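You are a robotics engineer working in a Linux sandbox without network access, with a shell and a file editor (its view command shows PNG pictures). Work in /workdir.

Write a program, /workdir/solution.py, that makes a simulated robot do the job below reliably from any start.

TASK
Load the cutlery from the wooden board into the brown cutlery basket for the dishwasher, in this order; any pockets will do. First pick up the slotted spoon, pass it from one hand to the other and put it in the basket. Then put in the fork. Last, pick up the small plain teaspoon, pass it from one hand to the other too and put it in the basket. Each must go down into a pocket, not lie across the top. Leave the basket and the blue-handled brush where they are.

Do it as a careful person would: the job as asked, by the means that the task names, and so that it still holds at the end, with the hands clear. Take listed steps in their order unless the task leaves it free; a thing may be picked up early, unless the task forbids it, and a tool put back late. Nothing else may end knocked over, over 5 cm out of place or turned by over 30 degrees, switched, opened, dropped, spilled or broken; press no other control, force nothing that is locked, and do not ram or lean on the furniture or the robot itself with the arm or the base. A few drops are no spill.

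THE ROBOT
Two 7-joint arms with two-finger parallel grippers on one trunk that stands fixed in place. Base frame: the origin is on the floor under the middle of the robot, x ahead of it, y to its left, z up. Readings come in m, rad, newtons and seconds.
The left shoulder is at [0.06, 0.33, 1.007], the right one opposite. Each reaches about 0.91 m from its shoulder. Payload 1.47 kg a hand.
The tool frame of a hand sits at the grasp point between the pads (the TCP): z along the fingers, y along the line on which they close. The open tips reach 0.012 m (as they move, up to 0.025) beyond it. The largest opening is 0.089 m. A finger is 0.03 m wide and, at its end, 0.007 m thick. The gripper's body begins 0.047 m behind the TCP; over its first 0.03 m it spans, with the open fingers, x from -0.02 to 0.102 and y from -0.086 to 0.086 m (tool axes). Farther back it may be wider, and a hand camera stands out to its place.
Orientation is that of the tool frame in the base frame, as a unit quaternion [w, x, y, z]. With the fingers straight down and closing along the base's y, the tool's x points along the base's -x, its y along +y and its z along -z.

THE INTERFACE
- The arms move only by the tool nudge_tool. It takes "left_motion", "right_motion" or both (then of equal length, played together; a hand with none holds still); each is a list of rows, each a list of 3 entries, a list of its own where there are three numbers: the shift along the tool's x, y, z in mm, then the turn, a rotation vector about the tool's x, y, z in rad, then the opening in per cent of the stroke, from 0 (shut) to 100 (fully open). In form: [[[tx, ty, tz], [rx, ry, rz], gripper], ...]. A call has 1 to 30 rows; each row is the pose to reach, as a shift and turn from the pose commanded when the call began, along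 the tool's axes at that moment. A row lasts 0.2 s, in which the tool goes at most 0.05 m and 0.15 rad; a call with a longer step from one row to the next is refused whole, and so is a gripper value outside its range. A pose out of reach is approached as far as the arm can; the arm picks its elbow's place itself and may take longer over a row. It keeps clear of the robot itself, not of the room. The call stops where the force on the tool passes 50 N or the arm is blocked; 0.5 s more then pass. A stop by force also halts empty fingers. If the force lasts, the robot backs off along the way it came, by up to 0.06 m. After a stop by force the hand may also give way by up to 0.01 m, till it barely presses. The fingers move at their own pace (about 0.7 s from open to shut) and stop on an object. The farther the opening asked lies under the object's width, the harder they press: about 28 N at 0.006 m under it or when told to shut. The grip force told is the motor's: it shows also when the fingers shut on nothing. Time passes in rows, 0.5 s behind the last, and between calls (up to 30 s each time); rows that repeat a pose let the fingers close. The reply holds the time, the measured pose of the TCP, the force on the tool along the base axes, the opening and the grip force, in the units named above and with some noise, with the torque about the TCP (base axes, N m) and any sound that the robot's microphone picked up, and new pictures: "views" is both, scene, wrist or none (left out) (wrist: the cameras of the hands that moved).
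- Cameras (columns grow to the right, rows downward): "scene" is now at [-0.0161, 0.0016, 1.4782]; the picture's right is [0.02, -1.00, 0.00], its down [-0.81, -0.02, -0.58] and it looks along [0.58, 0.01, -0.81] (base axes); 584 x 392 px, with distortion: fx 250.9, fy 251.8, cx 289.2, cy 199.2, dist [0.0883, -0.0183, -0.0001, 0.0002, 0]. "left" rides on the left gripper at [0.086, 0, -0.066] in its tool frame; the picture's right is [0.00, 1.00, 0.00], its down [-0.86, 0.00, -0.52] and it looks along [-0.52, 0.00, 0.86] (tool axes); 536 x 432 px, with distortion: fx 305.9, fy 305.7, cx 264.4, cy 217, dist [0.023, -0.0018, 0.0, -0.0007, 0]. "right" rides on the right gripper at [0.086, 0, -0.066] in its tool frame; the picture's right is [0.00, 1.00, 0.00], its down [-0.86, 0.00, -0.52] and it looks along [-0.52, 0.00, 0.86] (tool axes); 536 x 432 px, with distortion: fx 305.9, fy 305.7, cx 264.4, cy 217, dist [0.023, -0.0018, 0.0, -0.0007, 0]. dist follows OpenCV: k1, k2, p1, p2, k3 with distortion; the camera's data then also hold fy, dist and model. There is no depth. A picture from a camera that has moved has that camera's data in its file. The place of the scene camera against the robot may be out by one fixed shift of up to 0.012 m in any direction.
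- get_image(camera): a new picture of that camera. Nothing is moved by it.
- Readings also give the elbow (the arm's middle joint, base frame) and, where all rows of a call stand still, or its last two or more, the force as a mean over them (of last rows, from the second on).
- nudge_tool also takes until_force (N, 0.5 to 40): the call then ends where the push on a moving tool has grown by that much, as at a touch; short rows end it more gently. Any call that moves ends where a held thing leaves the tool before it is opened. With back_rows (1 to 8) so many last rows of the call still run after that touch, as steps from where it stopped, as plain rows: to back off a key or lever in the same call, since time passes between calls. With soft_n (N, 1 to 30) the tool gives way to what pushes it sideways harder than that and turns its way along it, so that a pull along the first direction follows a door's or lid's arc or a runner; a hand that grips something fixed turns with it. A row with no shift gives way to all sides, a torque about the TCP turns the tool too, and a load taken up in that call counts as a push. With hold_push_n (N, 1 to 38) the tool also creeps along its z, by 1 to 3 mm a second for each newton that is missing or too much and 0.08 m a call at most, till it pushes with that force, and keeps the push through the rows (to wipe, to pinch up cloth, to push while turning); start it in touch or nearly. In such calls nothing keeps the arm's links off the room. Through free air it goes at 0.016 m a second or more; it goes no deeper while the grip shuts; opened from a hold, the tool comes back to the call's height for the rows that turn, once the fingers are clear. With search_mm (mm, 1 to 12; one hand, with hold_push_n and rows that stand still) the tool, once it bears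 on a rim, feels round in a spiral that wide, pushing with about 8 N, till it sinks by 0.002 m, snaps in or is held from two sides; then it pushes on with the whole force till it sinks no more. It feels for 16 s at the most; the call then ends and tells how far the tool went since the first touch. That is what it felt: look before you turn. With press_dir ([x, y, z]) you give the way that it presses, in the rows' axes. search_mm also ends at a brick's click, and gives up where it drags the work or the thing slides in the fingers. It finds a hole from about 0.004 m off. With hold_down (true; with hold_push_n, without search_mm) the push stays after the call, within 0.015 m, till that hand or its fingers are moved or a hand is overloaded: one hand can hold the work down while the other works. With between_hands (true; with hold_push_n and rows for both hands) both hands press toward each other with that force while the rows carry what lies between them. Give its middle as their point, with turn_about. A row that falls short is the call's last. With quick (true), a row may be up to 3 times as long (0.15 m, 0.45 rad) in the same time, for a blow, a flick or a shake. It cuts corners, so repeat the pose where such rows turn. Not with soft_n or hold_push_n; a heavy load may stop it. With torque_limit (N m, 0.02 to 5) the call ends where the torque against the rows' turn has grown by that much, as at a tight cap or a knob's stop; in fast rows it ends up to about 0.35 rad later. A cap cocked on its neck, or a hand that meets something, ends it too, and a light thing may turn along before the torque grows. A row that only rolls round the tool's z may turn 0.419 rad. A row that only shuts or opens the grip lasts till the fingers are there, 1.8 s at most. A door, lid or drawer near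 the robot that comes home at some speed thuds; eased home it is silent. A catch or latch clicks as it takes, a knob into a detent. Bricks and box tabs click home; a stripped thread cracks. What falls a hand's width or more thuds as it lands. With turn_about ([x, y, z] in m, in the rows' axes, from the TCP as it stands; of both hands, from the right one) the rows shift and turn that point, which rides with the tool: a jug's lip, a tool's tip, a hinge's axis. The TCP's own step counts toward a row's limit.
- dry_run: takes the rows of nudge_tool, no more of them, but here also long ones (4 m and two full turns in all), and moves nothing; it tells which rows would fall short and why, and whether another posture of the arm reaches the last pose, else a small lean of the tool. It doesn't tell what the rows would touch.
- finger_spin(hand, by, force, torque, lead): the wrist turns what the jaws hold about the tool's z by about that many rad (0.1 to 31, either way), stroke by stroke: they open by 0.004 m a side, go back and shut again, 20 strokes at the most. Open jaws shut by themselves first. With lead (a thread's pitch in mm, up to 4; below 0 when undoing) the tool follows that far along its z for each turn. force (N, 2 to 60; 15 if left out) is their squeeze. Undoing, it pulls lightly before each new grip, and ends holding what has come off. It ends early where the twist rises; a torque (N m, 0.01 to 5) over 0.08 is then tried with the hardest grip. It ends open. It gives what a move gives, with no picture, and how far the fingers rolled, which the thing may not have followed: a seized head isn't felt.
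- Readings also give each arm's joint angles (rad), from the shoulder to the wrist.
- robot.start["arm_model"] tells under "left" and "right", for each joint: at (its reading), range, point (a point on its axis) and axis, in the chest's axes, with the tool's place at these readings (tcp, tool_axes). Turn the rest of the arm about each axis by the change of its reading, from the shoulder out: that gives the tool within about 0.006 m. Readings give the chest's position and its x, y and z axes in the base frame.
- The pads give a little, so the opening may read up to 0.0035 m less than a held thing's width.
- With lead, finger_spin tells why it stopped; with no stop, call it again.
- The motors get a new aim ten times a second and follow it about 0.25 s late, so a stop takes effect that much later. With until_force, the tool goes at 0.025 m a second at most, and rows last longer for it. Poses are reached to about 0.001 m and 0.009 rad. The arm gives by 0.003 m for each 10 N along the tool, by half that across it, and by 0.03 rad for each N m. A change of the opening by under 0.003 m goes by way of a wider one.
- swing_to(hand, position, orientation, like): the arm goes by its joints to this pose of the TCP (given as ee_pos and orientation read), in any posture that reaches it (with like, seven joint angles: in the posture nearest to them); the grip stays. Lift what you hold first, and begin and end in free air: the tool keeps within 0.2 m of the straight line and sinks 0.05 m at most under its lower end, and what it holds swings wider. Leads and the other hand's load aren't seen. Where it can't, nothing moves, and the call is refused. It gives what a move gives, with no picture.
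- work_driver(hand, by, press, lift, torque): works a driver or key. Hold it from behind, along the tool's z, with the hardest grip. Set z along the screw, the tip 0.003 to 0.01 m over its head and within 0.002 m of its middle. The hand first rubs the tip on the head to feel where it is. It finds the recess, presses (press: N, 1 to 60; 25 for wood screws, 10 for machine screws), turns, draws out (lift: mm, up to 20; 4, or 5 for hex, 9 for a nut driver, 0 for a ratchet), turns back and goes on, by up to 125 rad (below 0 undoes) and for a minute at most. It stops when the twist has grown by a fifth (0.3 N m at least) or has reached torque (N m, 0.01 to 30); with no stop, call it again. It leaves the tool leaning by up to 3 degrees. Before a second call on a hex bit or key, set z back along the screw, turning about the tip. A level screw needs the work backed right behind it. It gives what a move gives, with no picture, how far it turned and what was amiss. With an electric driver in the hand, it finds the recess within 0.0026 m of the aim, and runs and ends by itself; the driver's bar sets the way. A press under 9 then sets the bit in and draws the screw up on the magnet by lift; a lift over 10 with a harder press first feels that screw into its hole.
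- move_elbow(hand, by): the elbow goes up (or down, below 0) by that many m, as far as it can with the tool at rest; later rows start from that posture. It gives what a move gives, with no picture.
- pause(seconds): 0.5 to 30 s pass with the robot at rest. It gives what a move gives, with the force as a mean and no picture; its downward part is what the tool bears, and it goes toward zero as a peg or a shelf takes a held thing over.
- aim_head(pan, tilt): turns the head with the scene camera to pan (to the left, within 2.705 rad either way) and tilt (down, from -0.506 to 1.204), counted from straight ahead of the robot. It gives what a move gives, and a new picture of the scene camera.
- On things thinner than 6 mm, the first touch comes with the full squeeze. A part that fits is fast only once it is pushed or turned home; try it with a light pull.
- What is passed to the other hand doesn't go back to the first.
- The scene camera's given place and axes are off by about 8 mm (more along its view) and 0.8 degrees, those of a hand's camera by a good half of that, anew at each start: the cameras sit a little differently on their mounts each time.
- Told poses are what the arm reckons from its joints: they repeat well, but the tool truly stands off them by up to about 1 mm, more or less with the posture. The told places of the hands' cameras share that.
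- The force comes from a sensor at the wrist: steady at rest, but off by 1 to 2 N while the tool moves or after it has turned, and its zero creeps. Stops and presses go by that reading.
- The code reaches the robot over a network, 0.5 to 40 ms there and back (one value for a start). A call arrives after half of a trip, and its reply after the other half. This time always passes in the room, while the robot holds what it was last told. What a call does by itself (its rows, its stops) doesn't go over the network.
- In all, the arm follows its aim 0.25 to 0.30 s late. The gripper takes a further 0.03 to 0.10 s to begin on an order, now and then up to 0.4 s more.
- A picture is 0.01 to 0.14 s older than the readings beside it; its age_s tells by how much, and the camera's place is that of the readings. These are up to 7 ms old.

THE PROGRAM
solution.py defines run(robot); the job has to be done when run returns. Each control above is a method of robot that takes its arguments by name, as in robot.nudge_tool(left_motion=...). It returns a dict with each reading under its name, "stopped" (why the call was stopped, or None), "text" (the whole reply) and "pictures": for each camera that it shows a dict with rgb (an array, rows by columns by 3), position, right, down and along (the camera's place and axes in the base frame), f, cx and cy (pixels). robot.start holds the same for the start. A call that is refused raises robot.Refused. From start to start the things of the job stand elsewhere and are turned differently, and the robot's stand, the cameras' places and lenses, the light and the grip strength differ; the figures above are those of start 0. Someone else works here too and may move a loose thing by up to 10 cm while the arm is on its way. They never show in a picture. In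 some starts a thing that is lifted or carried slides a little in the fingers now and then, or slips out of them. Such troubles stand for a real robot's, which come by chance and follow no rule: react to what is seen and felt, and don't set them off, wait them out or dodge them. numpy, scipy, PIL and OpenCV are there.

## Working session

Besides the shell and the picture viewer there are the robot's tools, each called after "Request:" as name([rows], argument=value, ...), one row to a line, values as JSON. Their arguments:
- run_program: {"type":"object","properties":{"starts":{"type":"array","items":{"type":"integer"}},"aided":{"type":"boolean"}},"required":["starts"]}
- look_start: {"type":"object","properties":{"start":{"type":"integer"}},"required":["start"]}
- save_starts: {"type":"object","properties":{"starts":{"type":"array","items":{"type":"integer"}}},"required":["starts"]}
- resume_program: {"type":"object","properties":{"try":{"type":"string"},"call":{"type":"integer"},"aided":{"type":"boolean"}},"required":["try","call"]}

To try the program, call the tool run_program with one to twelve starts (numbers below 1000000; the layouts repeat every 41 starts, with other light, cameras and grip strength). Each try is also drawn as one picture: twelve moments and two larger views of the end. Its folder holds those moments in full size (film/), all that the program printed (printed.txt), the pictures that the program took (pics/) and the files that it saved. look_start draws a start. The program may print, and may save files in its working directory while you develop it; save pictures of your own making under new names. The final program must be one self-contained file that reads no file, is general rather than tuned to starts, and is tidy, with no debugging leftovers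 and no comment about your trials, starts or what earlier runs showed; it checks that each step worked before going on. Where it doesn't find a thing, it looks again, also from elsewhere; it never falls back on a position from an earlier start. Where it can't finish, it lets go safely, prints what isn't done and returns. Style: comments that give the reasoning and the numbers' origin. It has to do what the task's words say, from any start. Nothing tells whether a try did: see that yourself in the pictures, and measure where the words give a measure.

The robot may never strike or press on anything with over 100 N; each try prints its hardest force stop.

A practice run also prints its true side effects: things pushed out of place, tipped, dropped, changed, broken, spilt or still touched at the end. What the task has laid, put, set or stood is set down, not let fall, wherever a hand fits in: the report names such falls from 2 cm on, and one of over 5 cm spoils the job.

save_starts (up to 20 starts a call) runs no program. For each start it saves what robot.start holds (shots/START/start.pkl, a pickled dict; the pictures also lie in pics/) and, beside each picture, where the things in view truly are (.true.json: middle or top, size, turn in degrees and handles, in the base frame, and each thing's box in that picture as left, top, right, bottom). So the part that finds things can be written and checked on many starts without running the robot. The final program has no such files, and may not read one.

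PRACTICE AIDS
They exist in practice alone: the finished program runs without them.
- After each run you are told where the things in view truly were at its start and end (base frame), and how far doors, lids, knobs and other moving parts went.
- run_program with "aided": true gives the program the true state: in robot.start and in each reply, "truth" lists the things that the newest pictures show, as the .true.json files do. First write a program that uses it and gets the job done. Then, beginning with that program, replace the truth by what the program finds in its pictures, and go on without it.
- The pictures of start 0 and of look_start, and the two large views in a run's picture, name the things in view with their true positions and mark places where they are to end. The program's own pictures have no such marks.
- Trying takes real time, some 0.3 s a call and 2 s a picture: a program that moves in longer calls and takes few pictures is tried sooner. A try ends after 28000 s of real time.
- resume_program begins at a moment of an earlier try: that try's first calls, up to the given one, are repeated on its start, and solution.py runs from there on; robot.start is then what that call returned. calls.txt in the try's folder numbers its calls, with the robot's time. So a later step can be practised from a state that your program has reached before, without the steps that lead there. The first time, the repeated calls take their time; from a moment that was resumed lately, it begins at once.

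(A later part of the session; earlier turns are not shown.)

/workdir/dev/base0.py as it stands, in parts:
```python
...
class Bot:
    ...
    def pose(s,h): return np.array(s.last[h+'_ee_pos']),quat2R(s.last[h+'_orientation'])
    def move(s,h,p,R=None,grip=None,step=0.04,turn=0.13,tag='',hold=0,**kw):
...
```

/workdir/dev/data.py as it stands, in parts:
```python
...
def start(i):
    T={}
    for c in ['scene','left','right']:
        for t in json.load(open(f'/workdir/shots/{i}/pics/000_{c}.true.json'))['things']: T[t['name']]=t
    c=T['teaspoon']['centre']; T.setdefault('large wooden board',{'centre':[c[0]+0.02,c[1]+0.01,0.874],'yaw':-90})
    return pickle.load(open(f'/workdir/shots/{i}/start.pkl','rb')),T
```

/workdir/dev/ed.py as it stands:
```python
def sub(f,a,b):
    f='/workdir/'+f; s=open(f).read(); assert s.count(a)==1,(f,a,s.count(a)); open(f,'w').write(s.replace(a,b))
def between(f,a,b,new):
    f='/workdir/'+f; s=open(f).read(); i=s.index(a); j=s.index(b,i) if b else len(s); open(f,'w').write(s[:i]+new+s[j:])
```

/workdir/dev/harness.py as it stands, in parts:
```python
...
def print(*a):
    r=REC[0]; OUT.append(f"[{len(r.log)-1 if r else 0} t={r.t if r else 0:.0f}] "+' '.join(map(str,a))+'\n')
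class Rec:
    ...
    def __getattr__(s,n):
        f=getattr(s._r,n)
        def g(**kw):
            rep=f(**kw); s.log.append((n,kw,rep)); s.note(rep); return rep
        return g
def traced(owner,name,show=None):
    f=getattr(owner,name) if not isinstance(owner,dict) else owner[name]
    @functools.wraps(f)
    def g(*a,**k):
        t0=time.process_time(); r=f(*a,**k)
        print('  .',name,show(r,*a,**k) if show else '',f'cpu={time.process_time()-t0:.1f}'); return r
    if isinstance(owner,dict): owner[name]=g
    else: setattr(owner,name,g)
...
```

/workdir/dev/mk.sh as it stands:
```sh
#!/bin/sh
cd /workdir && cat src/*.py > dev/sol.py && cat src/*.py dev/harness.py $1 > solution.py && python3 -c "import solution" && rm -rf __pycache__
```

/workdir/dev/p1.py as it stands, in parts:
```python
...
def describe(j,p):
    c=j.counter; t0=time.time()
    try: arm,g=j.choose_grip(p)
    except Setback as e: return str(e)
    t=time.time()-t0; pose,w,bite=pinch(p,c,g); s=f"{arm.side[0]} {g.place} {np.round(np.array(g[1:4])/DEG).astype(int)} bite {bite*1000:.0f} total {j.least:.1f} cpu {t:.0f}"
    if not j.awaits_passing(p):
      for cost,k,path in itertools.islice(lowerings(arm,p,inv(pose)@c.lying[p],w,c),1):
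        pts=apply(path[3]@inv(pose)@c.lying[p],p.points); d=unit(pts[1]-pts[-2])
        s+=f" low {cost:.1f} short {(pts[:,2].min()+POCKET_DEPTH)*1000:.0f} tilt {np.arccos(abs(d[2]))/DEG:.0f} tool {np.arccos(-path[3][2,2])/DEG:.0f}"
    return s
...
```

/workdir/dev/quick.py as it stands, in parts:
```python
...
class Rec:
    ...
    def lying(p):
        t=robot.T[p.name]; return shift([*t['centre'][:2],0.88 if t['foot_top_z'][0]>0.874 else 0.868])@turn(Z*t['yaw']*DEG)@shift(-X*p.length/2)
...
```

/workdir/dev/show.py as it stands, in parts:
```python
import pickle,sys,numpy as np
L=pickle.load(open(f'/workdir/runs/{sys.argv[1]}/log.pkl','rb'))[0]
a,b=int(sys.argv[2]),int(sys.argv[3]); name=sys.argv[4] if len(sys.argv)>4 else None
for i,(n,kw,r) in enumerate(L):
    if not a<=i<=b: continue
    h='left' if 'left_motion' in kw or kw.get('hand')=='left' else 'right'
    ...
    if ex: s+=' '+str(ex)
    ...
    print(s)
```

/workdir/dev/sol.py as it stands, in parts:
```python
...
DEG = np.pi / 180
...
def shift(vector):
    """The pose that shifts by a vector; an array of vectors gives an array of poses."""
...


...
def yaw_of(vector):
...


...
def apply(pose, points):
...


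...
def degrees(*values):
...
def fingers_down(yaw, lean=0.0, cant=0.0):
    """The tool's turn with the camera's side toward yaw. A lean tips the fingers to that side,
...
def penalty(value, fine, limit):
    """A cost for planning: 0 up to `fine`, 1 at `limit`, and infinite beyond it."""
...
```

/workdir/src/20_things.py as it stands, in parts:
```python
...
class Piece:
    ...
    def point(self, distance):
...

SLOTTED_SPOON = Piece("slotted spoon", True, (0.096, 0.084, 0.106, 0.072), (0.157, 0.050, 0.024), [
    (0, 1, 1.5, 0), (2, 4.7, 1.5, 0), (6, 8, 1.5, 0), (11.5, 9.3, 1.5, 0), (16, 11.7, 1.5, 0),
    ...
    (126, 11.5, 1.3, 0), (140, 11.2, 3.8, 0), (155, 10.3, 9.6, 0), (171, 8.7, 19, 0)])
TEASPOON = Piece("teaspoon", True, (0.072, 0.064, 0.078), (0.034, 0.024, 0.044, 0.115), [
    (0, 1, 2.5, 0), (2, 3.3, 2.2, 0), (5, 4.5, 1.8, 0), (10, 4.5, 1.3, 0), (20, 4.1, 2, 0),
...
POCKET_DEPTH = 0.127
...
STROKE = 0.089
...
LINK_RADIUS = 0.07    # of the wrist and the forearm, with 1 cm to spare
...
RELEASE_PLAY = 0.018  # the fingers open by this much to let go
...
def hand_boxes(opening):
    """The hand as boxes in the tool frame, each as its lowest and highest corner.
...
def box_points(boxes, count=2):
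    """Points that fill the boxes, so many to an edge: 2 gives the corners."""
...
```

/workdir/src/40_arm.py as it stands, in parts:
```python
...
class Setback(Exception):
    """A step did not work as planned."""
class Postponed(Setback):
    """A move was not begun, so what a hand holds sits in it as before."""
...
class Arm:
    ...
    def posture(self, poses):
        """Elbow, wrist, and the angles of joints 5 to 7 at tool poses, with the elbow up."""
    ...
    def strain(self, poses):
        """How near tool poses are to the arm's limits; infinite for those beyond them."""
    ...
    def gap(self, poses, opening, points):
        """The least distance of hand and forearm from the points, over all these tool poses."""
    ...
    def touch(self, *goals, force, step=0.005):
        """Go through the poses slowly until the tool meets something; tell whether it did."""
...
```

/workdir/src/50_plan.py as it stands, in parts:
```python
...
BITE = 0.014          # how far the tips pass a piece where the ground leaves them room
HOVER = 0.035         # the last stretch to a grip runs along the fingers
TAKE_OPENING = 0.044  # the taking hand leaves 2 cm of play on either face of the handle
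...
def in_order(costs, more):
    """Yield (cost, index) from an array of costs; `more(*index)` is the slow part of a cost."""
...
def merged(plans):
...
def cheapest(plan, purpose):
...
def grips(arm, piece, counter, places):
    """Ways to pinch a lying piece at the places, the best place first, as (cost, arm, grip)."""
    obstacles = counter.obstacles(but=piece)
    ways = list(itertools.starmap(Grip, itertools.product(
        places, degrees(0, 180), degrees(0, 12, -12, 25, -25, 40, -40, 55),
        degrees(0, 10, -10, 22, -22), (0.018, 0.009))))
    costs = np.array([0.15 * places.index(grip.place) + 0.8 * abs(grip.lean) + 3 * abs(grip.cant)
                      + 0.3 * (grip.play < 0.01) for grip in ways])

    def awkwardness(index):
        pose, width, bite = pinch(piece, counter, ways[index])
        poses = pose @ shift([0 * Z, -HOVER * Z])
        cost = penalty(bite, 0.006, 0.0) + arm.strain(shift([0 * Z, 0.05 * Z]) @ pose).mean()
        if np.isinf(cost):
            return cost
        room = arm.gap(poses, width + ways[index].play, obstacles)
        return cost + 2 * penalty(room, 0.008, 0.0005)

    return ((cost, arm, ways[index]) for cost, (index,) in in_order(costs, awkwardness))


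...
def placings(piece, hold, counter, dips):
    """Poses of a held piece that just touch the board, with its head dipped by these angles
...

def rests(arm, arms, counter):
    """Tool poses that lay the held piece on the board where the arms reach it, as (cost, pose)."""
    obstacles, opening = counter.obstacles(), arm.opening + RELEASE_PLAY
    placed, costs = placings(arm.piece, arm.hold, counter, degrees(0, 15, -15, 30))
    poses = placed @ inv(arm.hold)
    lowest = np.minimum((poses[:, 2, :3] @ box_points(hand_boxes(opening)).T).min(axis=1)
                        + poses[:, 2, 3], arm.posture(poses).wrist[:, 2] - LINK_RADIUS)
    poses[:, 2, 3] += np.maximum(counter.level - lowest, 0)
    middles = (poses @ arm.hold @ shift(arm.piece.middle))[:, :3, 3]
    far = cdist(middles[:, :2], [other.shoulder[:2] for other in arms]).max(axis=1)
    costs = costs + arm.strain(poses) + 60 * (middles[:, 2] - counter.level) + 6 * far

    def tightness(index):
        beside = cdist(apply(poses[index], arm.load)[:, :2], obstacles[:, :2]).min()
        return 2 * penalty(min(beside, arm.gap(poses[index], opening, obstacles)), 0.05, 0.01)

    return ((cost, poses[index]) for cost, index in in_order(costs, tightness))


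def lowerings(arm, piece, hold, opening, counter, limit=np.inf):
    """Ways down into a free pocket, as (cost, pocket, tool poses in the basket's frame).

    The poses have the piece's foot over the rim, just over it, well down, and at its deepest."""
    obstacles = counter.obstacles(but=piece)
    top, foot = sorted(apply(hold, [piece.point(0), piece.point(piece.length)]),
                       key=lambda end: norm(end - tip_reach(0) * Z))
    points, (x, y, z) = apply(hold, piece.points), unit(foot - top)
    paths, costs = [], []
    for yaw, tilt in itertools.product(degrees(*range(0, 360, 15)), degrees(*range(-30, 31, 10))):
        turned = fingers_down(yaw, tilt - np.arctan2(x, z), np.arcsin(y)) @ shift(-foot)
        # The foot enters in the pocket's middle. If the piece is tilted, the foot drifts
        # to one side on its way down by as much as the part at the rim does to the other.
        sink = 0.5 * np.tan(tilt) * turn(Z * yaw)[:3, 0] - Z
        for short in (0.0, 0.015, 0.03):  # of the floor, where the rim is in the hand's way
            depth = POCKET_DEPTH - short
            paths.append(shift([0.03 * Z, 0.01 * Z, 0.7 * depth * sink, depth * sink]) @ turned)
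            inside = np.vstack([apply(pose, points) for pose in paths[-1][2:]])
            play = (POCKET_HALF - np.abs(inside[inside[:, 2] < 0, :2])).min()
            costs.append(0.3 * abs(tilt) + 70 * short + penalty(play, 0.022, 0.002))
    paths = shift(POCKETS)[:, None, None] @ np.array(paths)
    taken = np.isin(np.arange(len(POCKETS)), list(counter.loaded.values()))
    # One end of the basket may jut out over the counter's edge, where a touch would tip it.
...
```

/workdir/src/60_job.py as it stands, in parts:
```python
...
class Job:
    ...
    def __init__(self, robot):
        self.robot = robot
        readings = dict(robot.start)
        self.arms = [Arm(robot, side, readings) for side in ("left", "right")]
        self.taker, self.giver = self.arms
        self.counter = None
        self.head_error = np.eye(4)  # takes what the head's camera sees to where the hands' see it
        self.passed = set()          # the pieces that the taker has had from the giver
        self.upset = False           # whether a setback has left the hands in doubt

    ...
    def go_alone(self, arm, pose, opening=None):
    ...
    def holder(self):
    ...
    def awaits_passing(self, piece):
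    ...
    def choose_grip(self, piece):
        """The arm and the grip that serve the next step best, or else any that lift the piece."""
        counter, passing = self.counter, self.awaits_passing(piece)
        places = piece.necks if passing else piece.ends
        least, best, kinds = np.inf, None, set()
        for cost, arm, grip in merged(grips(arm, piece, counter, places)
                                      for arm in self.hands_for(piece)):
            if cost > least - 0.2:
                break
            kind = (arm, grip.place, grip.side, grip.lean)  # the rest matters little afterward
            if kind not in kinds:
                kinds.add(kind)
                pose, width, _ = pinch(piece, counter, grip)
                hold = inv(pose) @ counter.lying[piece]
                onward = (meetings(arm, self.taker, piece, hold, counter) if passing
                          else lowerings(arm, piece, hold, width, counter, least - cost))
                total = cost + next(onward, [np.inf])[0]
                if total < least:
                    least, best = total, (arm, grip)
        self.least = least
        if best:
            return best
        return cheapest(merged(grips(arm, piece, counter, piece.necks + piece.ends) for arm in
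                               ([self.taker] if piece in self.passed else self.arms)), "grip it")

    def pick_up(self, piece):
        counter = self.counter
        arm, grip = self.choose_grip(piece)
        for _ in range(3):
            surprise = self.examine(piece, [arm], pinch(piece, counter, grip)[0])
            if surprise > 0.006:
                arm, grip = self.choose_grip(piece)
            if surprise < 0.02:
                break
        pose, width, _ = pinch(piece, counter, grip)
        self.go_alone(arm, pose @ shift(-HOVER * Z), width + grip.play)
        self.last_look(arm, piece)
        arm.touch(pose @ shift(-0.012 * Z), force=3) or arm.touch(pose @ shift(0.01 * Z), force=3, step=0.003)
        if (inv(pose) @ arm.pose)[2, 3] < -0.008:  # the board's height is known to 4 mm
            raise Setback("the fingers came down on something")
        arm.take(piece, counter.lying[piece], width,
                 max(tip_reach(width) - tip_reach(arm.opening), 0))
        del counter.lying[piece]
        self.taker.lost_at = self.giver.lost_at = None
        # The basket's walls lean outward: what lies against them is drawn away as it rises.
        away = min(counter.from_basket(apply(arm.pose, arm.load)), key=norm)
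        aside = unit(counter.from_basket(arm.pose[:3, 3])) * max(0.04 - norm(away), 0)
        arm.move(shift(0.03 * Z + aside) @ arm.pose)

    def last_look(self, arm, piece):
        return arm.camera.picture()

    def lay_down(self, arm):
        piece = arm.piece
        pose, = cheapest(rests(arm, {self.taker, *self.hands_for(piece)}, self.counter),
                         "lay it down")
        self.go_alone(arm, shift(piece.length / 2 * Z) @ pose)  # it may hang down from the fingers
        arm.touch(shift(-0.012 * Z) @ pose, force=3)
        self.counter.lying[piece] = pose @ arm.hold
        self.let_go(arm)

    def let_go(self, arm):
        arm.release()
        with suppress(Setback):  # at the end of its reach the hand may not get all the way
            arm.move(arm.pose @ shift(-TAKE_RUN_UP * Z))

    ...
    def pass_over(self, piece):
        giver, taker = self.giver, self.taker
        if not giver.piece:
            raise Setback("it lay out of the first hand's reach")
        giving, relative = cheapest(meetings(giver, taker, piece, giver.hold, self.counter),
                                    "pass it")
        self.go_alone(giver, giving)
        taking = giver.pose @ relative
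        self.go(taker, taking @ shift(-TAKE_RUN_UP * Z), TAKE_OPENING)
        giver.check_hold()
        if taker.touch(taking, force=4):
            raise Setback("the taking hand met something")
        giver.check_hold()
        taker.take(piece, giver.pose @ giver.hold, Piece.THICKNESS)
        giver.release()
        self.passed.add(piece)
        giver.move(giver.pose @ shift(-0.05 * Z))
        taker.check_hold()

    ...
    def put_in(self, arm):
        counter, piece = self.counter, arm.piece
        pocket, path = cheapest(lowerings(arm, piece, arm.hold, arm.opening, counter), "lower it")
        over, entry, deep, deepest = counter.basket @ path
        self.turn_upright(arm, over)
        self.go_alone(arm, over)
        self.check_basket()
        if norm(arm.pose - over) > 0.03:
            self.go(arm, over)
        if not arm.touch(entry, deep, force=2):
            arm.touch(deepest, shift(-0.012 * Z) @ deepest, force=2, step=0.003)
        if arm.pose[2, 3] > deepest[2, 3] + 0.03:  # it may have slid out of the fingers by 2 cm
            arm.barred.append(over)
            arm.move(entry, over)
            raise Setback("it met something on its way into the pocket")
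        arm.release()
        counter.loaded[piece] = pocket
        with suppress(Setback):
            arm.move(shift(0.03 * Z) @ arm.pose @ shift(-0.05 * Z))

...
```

```bash
cd /workdir && python3 dev/show.py 011_start1 50 66 slot | grep -v dry_r | cut -c1-250; cat dev/base0.py > solution.py && cat >> solution.py <<'E'
def run(robot):
    b=Bot(robot); h='left'; b.grip[h]=0
    p,R=b.pose(h)
    b.move(h,p-[0,0,0.08],step=0.01)
    b.move(h,p-[0,0,0.08],grip=30,hold=4)
    b.move(h,p+[0,0,0.05])
E
```

```text
50 nudge {'right_motion': 21} t=84.3 p=[0.2805, -0.5315, 1.2061] w=0.0286 g=0.0 F=[0.1, 0.1, -0.2] q=[-1.3, -0.5, 0.3, 1.8, 0.2, 1.8, -0.9] [([0.589, -0.156, 0.99], -99.0, 47)]
52 nudge {'left_motion': 11} t=87.1 p=[0.5645, -0.088, 1.0725] w=0.0027 g=24.8 F=[0.1, -0.3, -1.3] q=[0.5, 0.6, 0.5, 1.0, -0.4, 1.5, 0.5] [([0.576, -0.092, 0.995], 14.0, 97)]
54 nudge {'left_motion': 12} t=90.1 p=[0.5678, 0.1687, 1.2029] w=0.0027 g=24.9 F=[0.1, -0.2, -1.1] q=[-0.0, 0.2, 0.4, 1.2, -0.1, 1.6, 0.0] [([0.58, 0.166, 1.125], 16.0, 97)]
55 get_i {'camera': 'scene'} [([0.58, 0.166, 1.125], 16.0, 97)]
56 nudge {'left_motion': 24, 'until_force': 2} t=95.6 p=[0.5753, 0.1672, 1.0843] w=0.0027 g=25.1 F=[0.1, 0.1, -0.5] q=[-0.0, 0.1, 0.4, 1.7, -0.1, 1.2, 0.0] [([0.588, 0.164, 1.007], 15.0, 97)]
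57 nudge {'left_motion': 17, 'until_force': 2} t=99.2 p=[0.5788, 0.1651, 1.0448] w=0.0027 g=24.8 F=[0.0, -0.1, 0.1] q=[-0.0, 0.1, 0.4, 1.8, -0.1, 1.1, 0.0] {'stopped': "stopped in row 15 (left hand): the force on the tool changed by as much as was as
58 nudge {'left_motion': 2} t=100.3 p=[0.5788, 0.1652, 1.0448] w=0.0207 g=0.1 F=[-0.2, 0.0, 0.1] q=[-0.0, 0.1, 0.4, 1.8, -0.1, 1.1, 0.0] [([0.57, 0.178, 0.957], -10.0, 78)]
59 nudge {'left_motion': 2} t=101.3 p=[0.5696, 0.1648, 1.1233] w=0.0207 g=0.0 F=[0.2, -0.4, -0.8] q=[-0.0, 0.1, 0.4, 1.6, -0.1, 1.3, 0.0] [([0.57, 0.178, 0.957], -10.0, 78)]
61 nudge {'left_motion': 12} t=104.3 p=[0.5417, 0.1564, 1.2616] w=0.0887 g=0.0 F=[0.1, -0.1, 0.1] q=[-0.2, 0.2, 0.4, 1.1, 0.3, 1.7, -1.0] [([0.57, 0.178, 0.957], -10.0, 78)]
62 get_i {'camera': 'left'} [([0.57, 0.178, 0.957], -10.0, 78)]
64 nudge {'left_motion': 15} t=108.2 p=[0.2795, 0.5303, 1.2074] w=0.0887 g=0.1 F=[0.2, 0.0, -0.1] q=[-0.7, -0.5, -0.0, 1.8, -0.0, 1.8, -0.7] [([0.57, 0.178, 0.957], -10.0, 78)]
66 nudge {'right_motion': 12} t=111.6 p=[0.5836, -0.3725, 1.1464] w=0.0887 g=0.1 F=[0.5, -0.2, 0.1] q=[-1.0, -0.1, 0.8, 1.7, 0.4, 1.2, -0.8] [([0.57, 0.178, 0.957], -10.0, 78)]
```

Request:
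resume_program(try="011_start1", call=54, aided=true)

```text
start 1: the program ran to its end; ended at 95 s after 3 calls; force stops 0; side effects: slotted spoon was dropped, not set down; slotted spoon was let fall 8 cm into its place; picture: runs/013_start1/film.png
truly, at the start (base frame, m): slotted spoon middle [0.605, -0.286, 0.89], turned -178.0 degrees; cutlery basket middle [0.559, 0.111, 0.934], turned 101.0 degrees; fork middle [0.507, -0.093, 0.89], turned 23.0 degrees; teaspoon middle [0.62, -0.35, 0.887], turned 0.0 degrees
truly, at the end (base frame, m): slotted spoon middle [0.562, 0.179, 0.961], turned -16.0 degrees; cutlery basket middle [0.559, 0.111, 0.934], turned 101.0 degrees; fork middle [0.507, -0.093, 0.89], turned 23.0 degrees; teaspoon middle [0.62, -0.35, 0.887], turned 0.0 degrees
truly, parts that move: right bench cupboard door turns from 0 (shut) to 108 (open) degrees: 0 at the start, 0 to 0 on the way, 0 at the end
 left t 92.5 err mm [1.  0.6 0.6] rad [0.002 0.002 0.   ] stop None F [-0.3, -0.1, -1.0] w 0.0027
 left t 94.0 err mm [-0.3 -0.7 -0.2] rad [0. 0. 0.] stop None F [0.0, -0.4, -0.4] w 0.0269
 left t 95.3 err mm [-0.2 -0.1 -0.2] rad [-0.002  0.    -0.   ] stop None F [0.2, -0.2, -0.8] w 0.0269
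```

```bash
cd /workdir/dev && python3 - <<'E'
from ed import *
f='src/20_things.py'
sub(f,"(0.157, 0.050, 0.024)","(0.057, 0.048, 0.024)")
sub(f,"(0.034, 0.024, 0.044, 0.115)","(0.040, 0.030, 0.050)")
f='src/50_plan.py'
sub(f,"degrees(0, 12, -12, 25, -25, 40, -40, 55),","(*degrees(0, 12, -12, 25, -25, 40, -40), FULL_LEAN),")
sub(f,"HOVER = 0.035 ","FULL_LEAN = 55 * DEG  # at 65 degrees the back of the hand would touch the board\nHOVER = 0.035 ")
sub(f,"for short in (0.0, 0.015, 0.03):","for short in (0.0, 0.012, 0.024):")
between(f,"def rests(","def lowerings",'''def rests(arm, arms, counter, lean):
    """Tool poses that lay the held piece on the board, as (cost, pose).

    It is to lie where each of the arms can pinch its handle with this lean."""
    obstacles, opening = counter.obstacles(), arm.opening + RELEASE_PLAY
    placed, costs = placings(arm.piece, arm.hold, counter, degrees(0, 15, -15, 30))
    poses = placed @ inv(arm.hold)
    lowest = np.minimum((poses[:, 2, :3] @ box_points(hand_boxes(opening)).T).min(axis=1)
                        + poses[:, 2, 3], arm.posture(poses).wrist[:, 2] - LINK_RADIUS)
    poses[:, 2, 3] += np.maximum(counter.level - lowest, 0)
    falls = (poses @ arm.hold @ shift(arm.piece.middle))[:, 2, 3] - counter.level
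    handle = arm.piece.point(0.04)
    pinches = np.array([shift(apply(pose, handle)) @ fingers_down(yaw_of(pose[:, 0]), lean)
                        for pose in placed]) @ shift(-HOVER * Z)
    costs = (costs + arm.strain(poses) + 60 * falls + sum(other.strain(pinches) for other in arms)
             + 0.1 * norm(poses - arm.pose, axis=(1, 2)))

    def tightness(index):
        beside = cdist(apply(poses[index], arm.load)[:, :2], obstacles[:, :2]).min()
        room = min(beside, arm.gap(poses[index], opening, obstacles),
                   *(other.gap(pinches[index], opening, obstacles) for other in arms))
        return 2 * penalty(room, 0.05, 0.01)

    return ((cost, poses[index]) for cost, index in in_order(costs, tightness))


''')
f='src/60_job.py'
sub(f,'''        """The arm and the grip that serve the next step best, or else any that lift the piece."""''','''        """The best arm and grip for a lying piece, and whether they serve for its next step.

        Rather than take that step awkwardly, it is better to lay the piece down anew, once."""''')
sub(f,"least, best, kinds = np.inf, None, set()","least, best, kinds = np.inf if piece is self.laid_down else 2.5, None, set()")
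sub(f,"least, best = total, (arm, grip)","least, best = total, (arm, grip, True)")
sub(f,'''        return cheapest(merged(grips(arm, piece, counter, piece.necks + piece.ends) for arm in
                               ([self.taker] if piece in self.passed else self.arms)), "grip it")
''','''        arms = [self.taker] if piece in self.passed else self.arms
        plans = [grips(arm, piece, counter, piece.necks + piece.ends) for arm in arms]
        return (*cheapest(merged(plans), "grip it"), False)
''')
sub(f,'''        arm, grip = self.choose_grip(piece)
        for _''','''        arm, grip, serves = self.choose_grip(piece)
        for _''')
sub(f,'''                arm, grip = self.choose_grip(piece)
''','''                arm, grip, serves = self.choose_grip(piece)
''')
sub(f,"        self.taker.lost_at = self.giver.lost_at = None\n","        self.laid_down = self.taker.lost_at = self.giver.lost_at = None\n")
sub(f,'''        arm.move(shift(0.03 * Z + aside) @ arm.pose)
''','''        arm.move(shift(0.03 * Z + aside) @ arm.pose)
        if not serves:
            self.lay_down(arm, 0.02)
            raise Postponed("it lay awkwardly, and has been laid down anew")
''')
between(f,"    def lay_down(self","    def let_go",'''    def lay_down(self, arm, play=0.07):
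        """Lay the held piece on the board; it may hang lower than is known, by the play."""
        piece = arm.piece
        arms = [self.giver if self.awaits_passing(piece) else self.taker]
        pose, = cheapest(rests(arm, arms, self.counter, FULL_LEAN * (piece in self.passed)),
                         "lay it down")
        self.go_alone(arm, shift(play * Z) @ pose)
        arm.touch(shift(-0.012 * Z) @ pose, force=3)
        self.counter.lying[piece], self.laid_down = pose @ arm.hold, piece
        self.let_go(arm)

''')
sub(f,'''        if not giver.piece:
            raise Setback("it lay out of the first hand's reach")
''','''        if not giver.piece:
            raise Setback("the wrong hand has it")
''')
sub(f,'''        self.upset = False           # whether''','''        self.laid_down = None        # the piece that lies as a hand has laid it
        self.upset = False           # whether''')
sub(f,'''        if arm.pose[2, 3] > deepest[2, 3] + 0.03:  # it may have slid out of the fingers by 2 cm
''','''        # It may have slid out of the fingers by 2 cm, and so reach the floor early. What stops
        # higher up has met something else, and would fall too far.
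        if apply(inv(counter.basket) @ arm.pose, arm.load)[:, 2].min() > 0.032 - POCKET_DEPTH:
''')
sub('dev/p1.py',"try: arm,g=j.choose_grip(p)","try: arm,g,ok=j.choose_grip(p)")
sub('dev/p1.py',"    if not j.awaits_passing(p):\n",'''    if not ok:
        if j.laid_down: return s+' STUCK'
        arm.piece,arm.hold=p,inv(pose)@c.lying.pop(p); arm.readings[arm.side+'_grip_width']=w; t0=time.time()
        cost,P=next(rests(arm,[j.taker],c,FULL_LEAN*(p in j.passed))); c.lying[p]=P@arm.hold; j.laid_down=p; arm.piece=None
        return f"{g.place} REST {cost:.1f} {np.round(apply(c.lying[p],p.middle)[:2],2)} {yaw_of(c.lying[p][:,0])/DEG:.0f} cpu {t:.0f}+{time.time()-t0:.0f} -> "+describe(j,p)
    if not j.awaits_passing(p):
''')
f='dev/harness.py'
sub(f,'''        def g(**kw):
''','''        def g(**kw):
            if n=='nudge_tool': inject(s,kw)
''')
sub(f,"def traced(",'''INJECT=[0.0,0]; JOB=[None]
def inject(s,kw):
    j=JOB[0]; a=j and j.holder()
    if not hasattr(s,'rng'): s.rng=np.random.default_rng(int(s.start['pictures']['scene']['rgb'].sum())); s.drops={}
    rows=a and kw.get(a.side+'_motion')
    if rows and len(rows)>7 and 'until_force' not in kw and s.drops.get((a,a.piece),0)<INJECT[1] and s.rng.random()<INJECT[0]:
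        k=s.rng.integers(0,len(rows)-3); s.drops[a,a.piece]=s.drops.get((a,a.piece),0)+1
        del rows[k+6:]
        rows+=[list(rows[-1]) for _ in range(min(k+9,30)-len(rows))]
        for r in rows[k:-3]: r[2]=100*(a.opening+0.012)/STROKE
        print('  . INJECT',a.side,k)
_ji=Job.__init__
def _jinit(s,r): _ji(s,r); JOB[0]=s
Job.__init__=_jinit
def traced(''')
E
cd .. && sh dev/mk.sh && cd dev; export OMP_NUM_THREADS=1; (python3 p1.py 2 0 > ../tmp/a.txt &  python3 p1.py 0 0 > ../tmp/b.txt; wait); cat ../tmp/a.txt ../tmp/b.txt
```

```text
0 [ 0.55 -0.24] 114 dn 0.04 REST 2.7 [ 0.49 -0.16] 20 cpu 1+0 -> l 0.03 [ 0 55  0] bite 3 total 2.2 cpu 15 low 1.1 short -0 tilt 20 tool 27
1 [ 0.59 -0.15] 61 up 0.072 REST 2.2 [ 0.54 -0.1 ] 40 cpu 2+0 -> l 0.05 [ 0 55  0] bite 3 total 2.8 cpu 13 low 1.4 short 12 tilt 20 tool 18
2 [0.59 0.16] 9 dn 0.04 REST 0.5 [0.64 0.01] 40 cpu 8+0 -> l 0.03 [ 0 55  0] bite 8 total 1.3 cpu 11 low 0.4 short 0 tilt 10 tool 22
3 [ 0.61 -0.24] -98 up 0.072 REST 1.0 [ 0.59 -0.23] 0 cpu 1+0 -> l 0.05 [ 0 55  0] bite 3 total 2.8 cpu 4 low 1.5 short 12 tilt 20 tool 18
4 [0.61 0.22] -97 dn 0.072 REST 1.0 [0.59 0.03] 20 cpu 13+0 -> l 0.03 [ 0 55  0] bite 14 total 1.5 cpu 17 low 0.6 short 0 tilt 10 tool 22
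5 [0.63 0.16] 46 up 0.072 REST 0.7 [0.64 0.05] 20 cpu 10+0 -> l 0.04 [ 0 55  0] bite 1 total 3.1 cpu 7 low 1.7 short 0 tilt 20 tool 18
6 [0.6  0.09] 11 up l 0.03 [ 0 55  0] bite 14 total 1.8 cpu 8 low 0.7 short 0 tilt 10 tool 28
7 [0.58 0.09] 173 up 0.072 REST 0.8 [ 0.54 -0.12] 0 cpu 7+0 -> l 0.04 [ 0 55  0] bite 1 total 2.5 cpu 12 low 1.1 short 12 tilt 20 tool 18
8 [0.59 0.14] -21 up 0.072 REST 0.9 [0.64 0.09] 40 cpu 5+0 -> l 0.04 [ 0 55  0] bite 1 total 2.7 cpu 11 low 1.3 short -0 tilt 20 tool 18
9 [0.62 0.08] 123 dn 0.04 REST 0.2 [0.59 0.08] 20 cpu 5+0 -> l 0.03 [ 0 55  0] bite 8 total 1.4 cpu 10 low 0.5 short -0 tilt 10 tool 22
10 [0.48 0.08] 19 up l 0.04 [ 0 55  0] bite 1 total 2.5 cpu 13 low 1.1 short 0 tilt 20 tool 18
11 [ 0.47 -0.01] -128 up 0.072 REST 0.9 [ 0.59 -0.04] 20 cpu 13+0 -> l 0.04 [ 0 55  0] bite 1 total 2.0 cpu 16 low 0.6 short -0 tilt 20 tool 18
12 [ 0.57 -0.01] 73 up 0.072 REST 0.7 [ 0.59 -0.03] 20 cpu 7+0 -> l 0.04 [ 0 55  0] bite 1 total 2.0 cpu 9 low 0.6 short 0 tilt 20 tool 18
13 [0.57 0.11] 131 up 0.072 REST 0.8 [0.64 0.01] 20 cpu 6+0 -> l 0.04 [ 0 55  0] bite 1 total 2.3 cpu 11 low 0.9 short -0 tilt 20 tool 18
14 [0.63 0.09] 89 up 0.072 REST 1.0 [0.64 0.02] 20 cpu 6+0 -> l 0.04 [ 0 55  0] bite 1 total 2.5 cpu 14 low 1.2 short 0 tilt 20 tool 18
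15 [0.57 0.04] 9 up l 0.04 [ 0 55  0] bite 1 total 2.0 cpu 13 low 0.6 short -0 tilt 20 tool 18
16 [0.53 0.12] -110 up 0.072 REST 0.9 [ 0.51 -0.16] -120 cpu 4+0 -> l 0.04 [ 0 55  0] bite 1 total 2.7 cpu 9 low 1.3 short 12 tilt 20 tool 18
17 [ 0.58 -0.03] -38 up 0.072 REST 1.7 [ 0.59 -0.04] 40 cpu 2+0 -> l 0.04 [ 0 55  0] bite 1 total 2.2 cpu 8 low 0.8 short 0 tilt 20 tool 18
18 [ 0.6  -0.03] -121 up 0.072 REST 1.0 [ 0.59 -0.05] 40 cpu 8+0 -> l 0.04 [ 0 55  0] bite 1 total 2.5 cpu 9 low 1.1 short 0 tilt 20 tool 18
19 [0.66 0.04] 176 dn 0.072 REST 1.0 [ 0.59 -0.08] 20 cpu 3+0 -> l 0.03 [ 0 55  0] bite 12 total 2.5 cpu 9 low 1.5 short 12 tilt 10 tool 37
0 [ 0.55 -0.24] 114 dn 0.096 REST 4.1 [ 0.49 -0.16] 20 cpu 1+0 -> l 0.024 [180 -12   0] bite 5 total 0.9 cpu 8 low 0.3 short 1 tilt 10 tool 78
1 [ 0.59 -0.15] 61 up 0.096 REST 1.9 [ 0.59 -0.1 ] 20 cpu 1+0 -> l 0.024 [0 0 0] bite 2 total 1.0 cpu 6 low 0.3 short 1 tilt 0 tool 95
2 [0.59 0.16] 9 dn l 0.024 [0 0 0] bite 3 total 0.6 cpu 2 low 0.1 short 1 tilt 0 tool 90
3 [ 0.61 -0.24] -98 up l 0.057 [180 -40   0] bite 1 total 2.0 cpu 1 low 0.1 short 1 tilt 10 tool 45
4 [0.61 0.22] -97 dn l 0.024 [180   0   0] bite 14 total 0.6 cpu 7 low 0.3 short 1 tilt 10 tool 80
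5 [0.63 0.16] 46 up l 0.024 [180   0   0] bite 2 total 1.1 cpu 5 low 0.3 short 1 tilt 10 tool 85
6 [0.6  0.09] 11 up l 0.024 [180 -12   0] bite 13 total 0.6 cpu 4 low 0.1 short 1 tilt 10 tool 73
7 [0.58 0.09] 173 up l 0.024 [180   0   0] bite 2 total 1.0 cpu 4 low 0.3 short 1 tilt 0 tool 95
8 [0.59 0.14] -21 up l 0.024 [0 0 0] bite 2 total 1.2 cpu 3 low 0.4 short 1 tilt 0 tool 95
9 [0.62 0.08] 123 dn l 0.024 [180  12   0] bite 2 total 1.0 cpu 2 low 0.1 short 1 tilt 0 tool 102
10 [0.48 0.08] 19 up l 0.024 [180   0   0] bite 2 total 1.1 cpu 7 low 0.4 short 1 tilt 10 tool 85
11 [ 0.47 -0.01] -128 up l 0.024 [180   0   0] bite 14 total 1.0 cpu 4 low 0.4 short 1 tilt 10 tool 85
12 [ 0.57 -0.01] 73 up l 0.024 [0 0 0] bite 2 total 1.0 cpu 4 low 0.3 short 1 tilt 0 tool 95
13 [0.57 0.11] 131 up l 0.024 [180   0   0] bite 2 total 1.1 cpu 4 low 0.3 short 1 tilt 0 tool 95
14 [0.63 0.09] 89 up l 0.024 [180   0   0] bite 2 total 1.2 cpu 5 low 0.4 short 1 tilt 10 tool 85
15 [0.57 0.04] 9 up l 0.024 [0 0 0] bite 2 total 1.0 cpu 5 low 0.3 short 1 tilt 0 tool 95
16 [0.53 0.12] -110 up 0.096 REST 0.7 [ 0.56 -0.04] 40 cpu 5+0 -> l 0.024 [0 0 0] bite 2 total 1.1 cpu 6 low 0.3 short 1 tilt 0 tool 95
17 [ 0.58 -0.03] -38 up l 0.024 [0 0 0] bite 2 total 1.0 cpu 2 low 0.3 short 1 tilt 0 tool 95
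18 [ 0.6  -0.03] -121 up l 0.024 [180   0   0] bite 2 total 1.1 cpu 4 low 0.4 short 1 tilt 10 tool 85
19 [0.66 0.04] 176 dn l 0.024 [180  12   0] bite 14 total 1.4 cpu 2 low 0.2 short 1 tilt 10 tool 112
```

Request:
run_program(starts=[0,2,7,42,8,6], aided=true)

```text
start 0: the program ran to its end; ended at 83 s after 47 calls; force stops 0; side effects: slotted spoon is still touched; picture: runs/014_start0/film.png
truly, at the start (base frame, m): slotted spoon middle [0.456, -0.289, 0.89], turned -34.0 degrees; cutlery basket middle [0.55, 0.15, 0.934], turned 146.0 degrees; fork middle [0.441, -0.189, 0.89], turned 0.0 degrees; teaspoon middle [0.57, -0.409, 0.887], turned 0.0 degrees
truly, at the end (base frame, m): slotted spoon middle [0.456, -0.289, 0.919], turned -34.0 degrees; cutlery basket middle [0.55, 0.15, 0.934], turned 146.0 degrees; fork middle [0.441, -0.189, 0.89], turned 0.0 degrees; large wooden board middle [0.59, -0.399, 0.874], turned -90.0 degrees; dish brush middle [0.59, -0.528, 0.9], turned 0.0 degrees; right bench cupboard door middle [0.419, -0.317, 0.491], turned to 0.0 degrees (shut 0.0, open 108.0)
truly, parts that move: right bench cupboard door turns from 0 (shut) to 108 (open) degrees: 0 at the start, 0 to 0 on the way, 0 at the end

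start 2: the program ran to its end; ended at 66 s after 40 calls; force stops 0; side effects: slotted spoon is still touched; picture: runs/014_start2/film.png
truly, at the start (base frame, m): slotted spoon middle [0.634, -0.009, 0.89], turned 141.0 degrees; cutlery basket middle [0.565, 0.465, 0.934], turned 156.0 degrees; fork middle [0.526, 0.124, 0.889], turned 16.0 degrees; teaspoon middle [0.67, -0.119, 0.887], turned 0.0 degrees; large wooden board middle [0.69, -0.109, 0.874], turned -90.0 degrees
truly, at the end (base frame, m): slotted spoon middle [0.633, -0.01, 0.919], turned 140.0 degrees; cutlery basket middle [0.565, 0.465, 0.934], turned 156.0 degrees; fork middle [0.526, 0.124, 0.889], turned 16.0 degrees; teaspoon middle [0.67, -0.119, 0.887], turned 0.0 degrees; large wooden board middle [0.69, -0.109, 0.874], turned -90.0 degrees; dish brush middle [0.69, -0.239, 0.9], turned 0.0 degrees; top bench drawer unit drawer middle [0.718, 0.35, 0.744], slid to 0.0 (shut 0.0, open 0.475)
truly, parts that move: top bench drawer unit drawer slides from 0 (shut) to 475 (open) mm: 0 at the start, 0 to 0 on the way, 0 at the end; left bench cupboard door turns from 0 (shut) to 108 (open) degrees: 0 at the start, 0 to 0 on the way, 0 at the end

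start 7: the program ran to its end; ended at 65 s after 41 calls; force stops 0; side effects: slotted spoon is still touched; picture: runs/014_start7/film.png
truly, at the start (base frame, m): slotted spoon middle [0.451, -0.023, 0.89], turned -170.0 degrees; cutlery basket middle [0.564, 0.339, 0.934], turned 142.0 degrees; fork middle [0.562, 0.051, 0.89], turned 178.0 degrees; teaspoon middle [0.57, -0.187, 0.887], turned 0.0 degrees
truly, at the end (base frame, m): slotted spoon middle [0.452, -0.023, 0.919], turned -171.0 degrees; cutlery basket middle [0.564, 0.339, 0.934], turned 142.0 degrees; fork middle [0.562, 0.051, 0.89], turned 178.0 degrees; teaspoon middle [0.57, -0.187, 0.887], turned 0.0 degrees; large wooden board middle [0.59, -0.177, 0.874], turned -90.0 degrees; dish brush middle [0.59, -0.307, 0.9], turned 0.0 degrees; left bench cupboard door middle [0.419, -0.033, 0.491], turned to 0.0 degrees (shut 0.0, open 108.0)
truly, parts that move: top bench drawer unit drawer slides from 0 (shut) to 475 (open) mm: 0 at the start, 0 to 0 on the way, 0 at the end; left bench cupboard door turns from 0 (shut) to 108 (open) degrees: 0 at the start, 0 to 0 on the way, 0 at the end

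start 42: the program ran to its end; ended at 68 s after 42 calls; force stops 0; side effects: slotted spoon is still touched; picture: runs/014_start42/film.png
truly, at the start (base frame, m): slotted spoon middle [0.605, -0.286, 0.89], turned -178.0 degrees; cutlery basket middle [0.559, 0.111, 0.934], turned 101.0 degrees; fork middle [0.507, -0.093, 0.89], turned 23.0 degrees; teaspoon middle [0.62, -0.35, 0.887], turned 0.0 degrees
truly, at the end (base frame, m): slotted spoon middle [0.605, -0.286, 0.919], turned -178.0 degrees; cutlery basket middle [0.559, 0.111, 0.934], turned 101.0 degrees; fork middle [0.507, -0.093, 0.89], turned 23.0 degrees; teaspoon middle [0.62, -0.35, 0.887], turned 0.0 degrees; large wooden board middle [0.64, -0.34, 0.874], turned -90.0 degrees; dish brush middle [0.64, -0.47, 0.9], turned 0.0 degrees
truly, parts that move: right bench cupboard door turns from 0 (shut) to 108 (open) degrees: 0 at the start, 0 to 0 on the way, 0 at the end

start 8: the program ran to its end; ended at 70 s after 42 calls; force stops 0; side effects: slotted spoon is still touched; picture: runs/014_start8/film.png
truly, at the start (base frame, m): slotted spoon middle [0.495, 0.07, 0.89], turned -9.0 degrees; cutlery basket middle [0.572, 0.528, 0.934], turned 49.0 degrees; fork middle [0.605, 0.214, 0.89], turned 154.0 degrees; teaspoon middle [0.62, -0.041, 0.887], turned 0.0 degrees
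truly, at the end (base frame, m): slotted spoon middle [0.495, 0.07, 0.918], turned -8.0 degrees; cutlery basket middle [0.572, 0.528, 0.934], turned 49.0 degrees; fork middle [0.605, 0.214, 0.89], turned 154.0 degrees; teaspoon middle [0.62, -0.041, 0.887], turned 0.0 degrees; large wooden board middle [0.64, -0.031, 0.874], turned -90.0 degrees; dish brush middle [0.64, -0.161, 0.9], turned 0.0 degrees; left bench cupboard door middle [0.469, 0.017, 0.491], turned to 0.0 degrees (shut 0.0, open 108.0)
truly, parts that move: top bench drawer unit drawer slides from 0 (shut) to 475 (open) mm: 0 at the start, 0 to 0 on the way, 0 at the end; left bench cupboard door turns from 0 (shut) to 108 (open) degrees: 0 at the start, 0 to 0 on the way, 0 at the end

start 6: the program ran to its end; ended at 65 s after 41 calls; force stops 0; side effects: slotted spoon is still touched; picture: runs/014_start6/film.png
truly, at the start (base frame, m): slotted spoon middle [0.476, -0.262, 0.89], turned 111.0 degrees; cutlery basket middle [0.64, 0.321, 0.934], turned -80.0 degrees; fork middle [0.553, -0.083, 0.89], turned -149.0 degrees; teaspoon middle [0.62, -0.32, 0.887], turned 0.0 degrees
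truly, at the end (base frame, m): slotted spoon middle [0.476, -0.262, 0.92], turned 111.0 degrees; cutlery basket middle [0.64, 0.321, 0.934], turned -80.0 degrees; fork middle [0.553, -0.083, 0.89], turned -149.0 degrees; teaspoon middle [0.62, -0.32, 0.887], turned 0.0 degrees; large wooden board middle [0.64, -0.31, 0.874], turned -90.0 degrees; dish brush middle [0.64, -0.44, 0.9], turned 0.0 degrees
truly, parts that move: right bench cupboard door turns from 0 (shut) to 108 (open) degrees: 0 at the start, 0 to 0 on the way, 0 at the end
```

```bash
cd /workdir && python3 dev/sum.py 014 | cut -c1-250; python3 dev/sl.py 014 -d
```

```text
014_start0 [47 t=83] END cpu 12 in 0 maxerr 3 R096[0,0,0]
      [47 t=83] Traceback (most recent call last):
      AttributeError: 'function' object has no attribute 'get'
014_start2 [40 t=66] END cpu 13 in 0 maxerr 1 R096[0,0,0]
      [40 t=66] Traceback (most recent call last):
      AttributeError: 'function' object has no attribute 'get'
014_start6 [41 t=64] END cpu 11 in 0 maxerr 1 R096[0,0,0]
      [41 t=64] Traceback (most recent call last):
      AttributeError: 'function' object has no attribute 'get'
014_start7 [41 t=65] END cpu 12 in 0 maxerr 1 R096[180,0,0]
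      [41 t=65] Traceback (most recent call last):
      AttributeError: 'function' object has no attribute 'get'
014_start8 [42 t=70] END cpu 12 in 0 maxerr 2 R096[0,0,0]
      [42 t=70] Traceback (most recent call last):
      AttributeError: 'function' object has no attribute 'get'
014_start42 [42 t=68] END cpu 12 in 0 maxerr 3 R096[180,0,0]
      [42 t=68] Traceback (most recent call last):
      AttributeError: 'function' object has no attribute 'get'
```

```bash
cd /workdir && sed -i "s/if not hasattr(s,'rng'):/if 'rng' not in vars(s):/" dev/harness.py && sh dev/mk.sh && rm -rf runs/014_*/pics runs/014_*/log.pkl
```

```text
(no output)
```

Request:
run_program(starts=[0], aided=true)

```text
start 0: the program ran to its end; ended at 260 s after 156 calls; force stops 0; side effects: none; picture: runs/015_start0/film.png
truly, at the start (base frame, m): slotted spoon middle [0.456, -0.289, 0.89], turned -34.0 degrees; cutlery basket middle [0.55, 0.15, 0.934], turned 146.0 degrees; fork middle [0.441, -0.189, 0.89], turned 0.0 degrees; teaspoon middle [0.57, -0.409, 0.887], turned 0.0 degrees
truly, at the end (base frame, m): slotted spoon middle [0.582, 0.221, 0.962], turned -150.0 degrees; cutlery basket middle [0.55, 0.15, 0.934], turned 145.0 degrees; fork middle [0.514, -0.002, 0.958], turned -35.0 degrees; teaspoon middle [0.433, 0.078, 0.936], turned -79.0 degrees
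truly, parts that move: right bench cupboard door turns from 0 (shut) to 108 (open) degrees: 0 at the start, 0 to 0 on the way, 0 at the end; top bench drawer unit drawer slides from 0 (shut) to 475 (open) mm: 0 at the start, 0 to 0 on the way, 0 at the end
```

```bash
cd /workdir && python3 dev/sum.py 015 | cut -c1-250; python3 dev/sl.py 015 -d
```

```text
015_start0 [156 t=260] END cpu 22 in 3 maxerr 4 R096[0,0,0] R0.15[0,-25,0] R072[0,0,0]
      [45 t=75] slotted spoon: the right hand shut on nothing
015_start0 l138t w4>4 DRIFT[-4  2  4] ok24s
```

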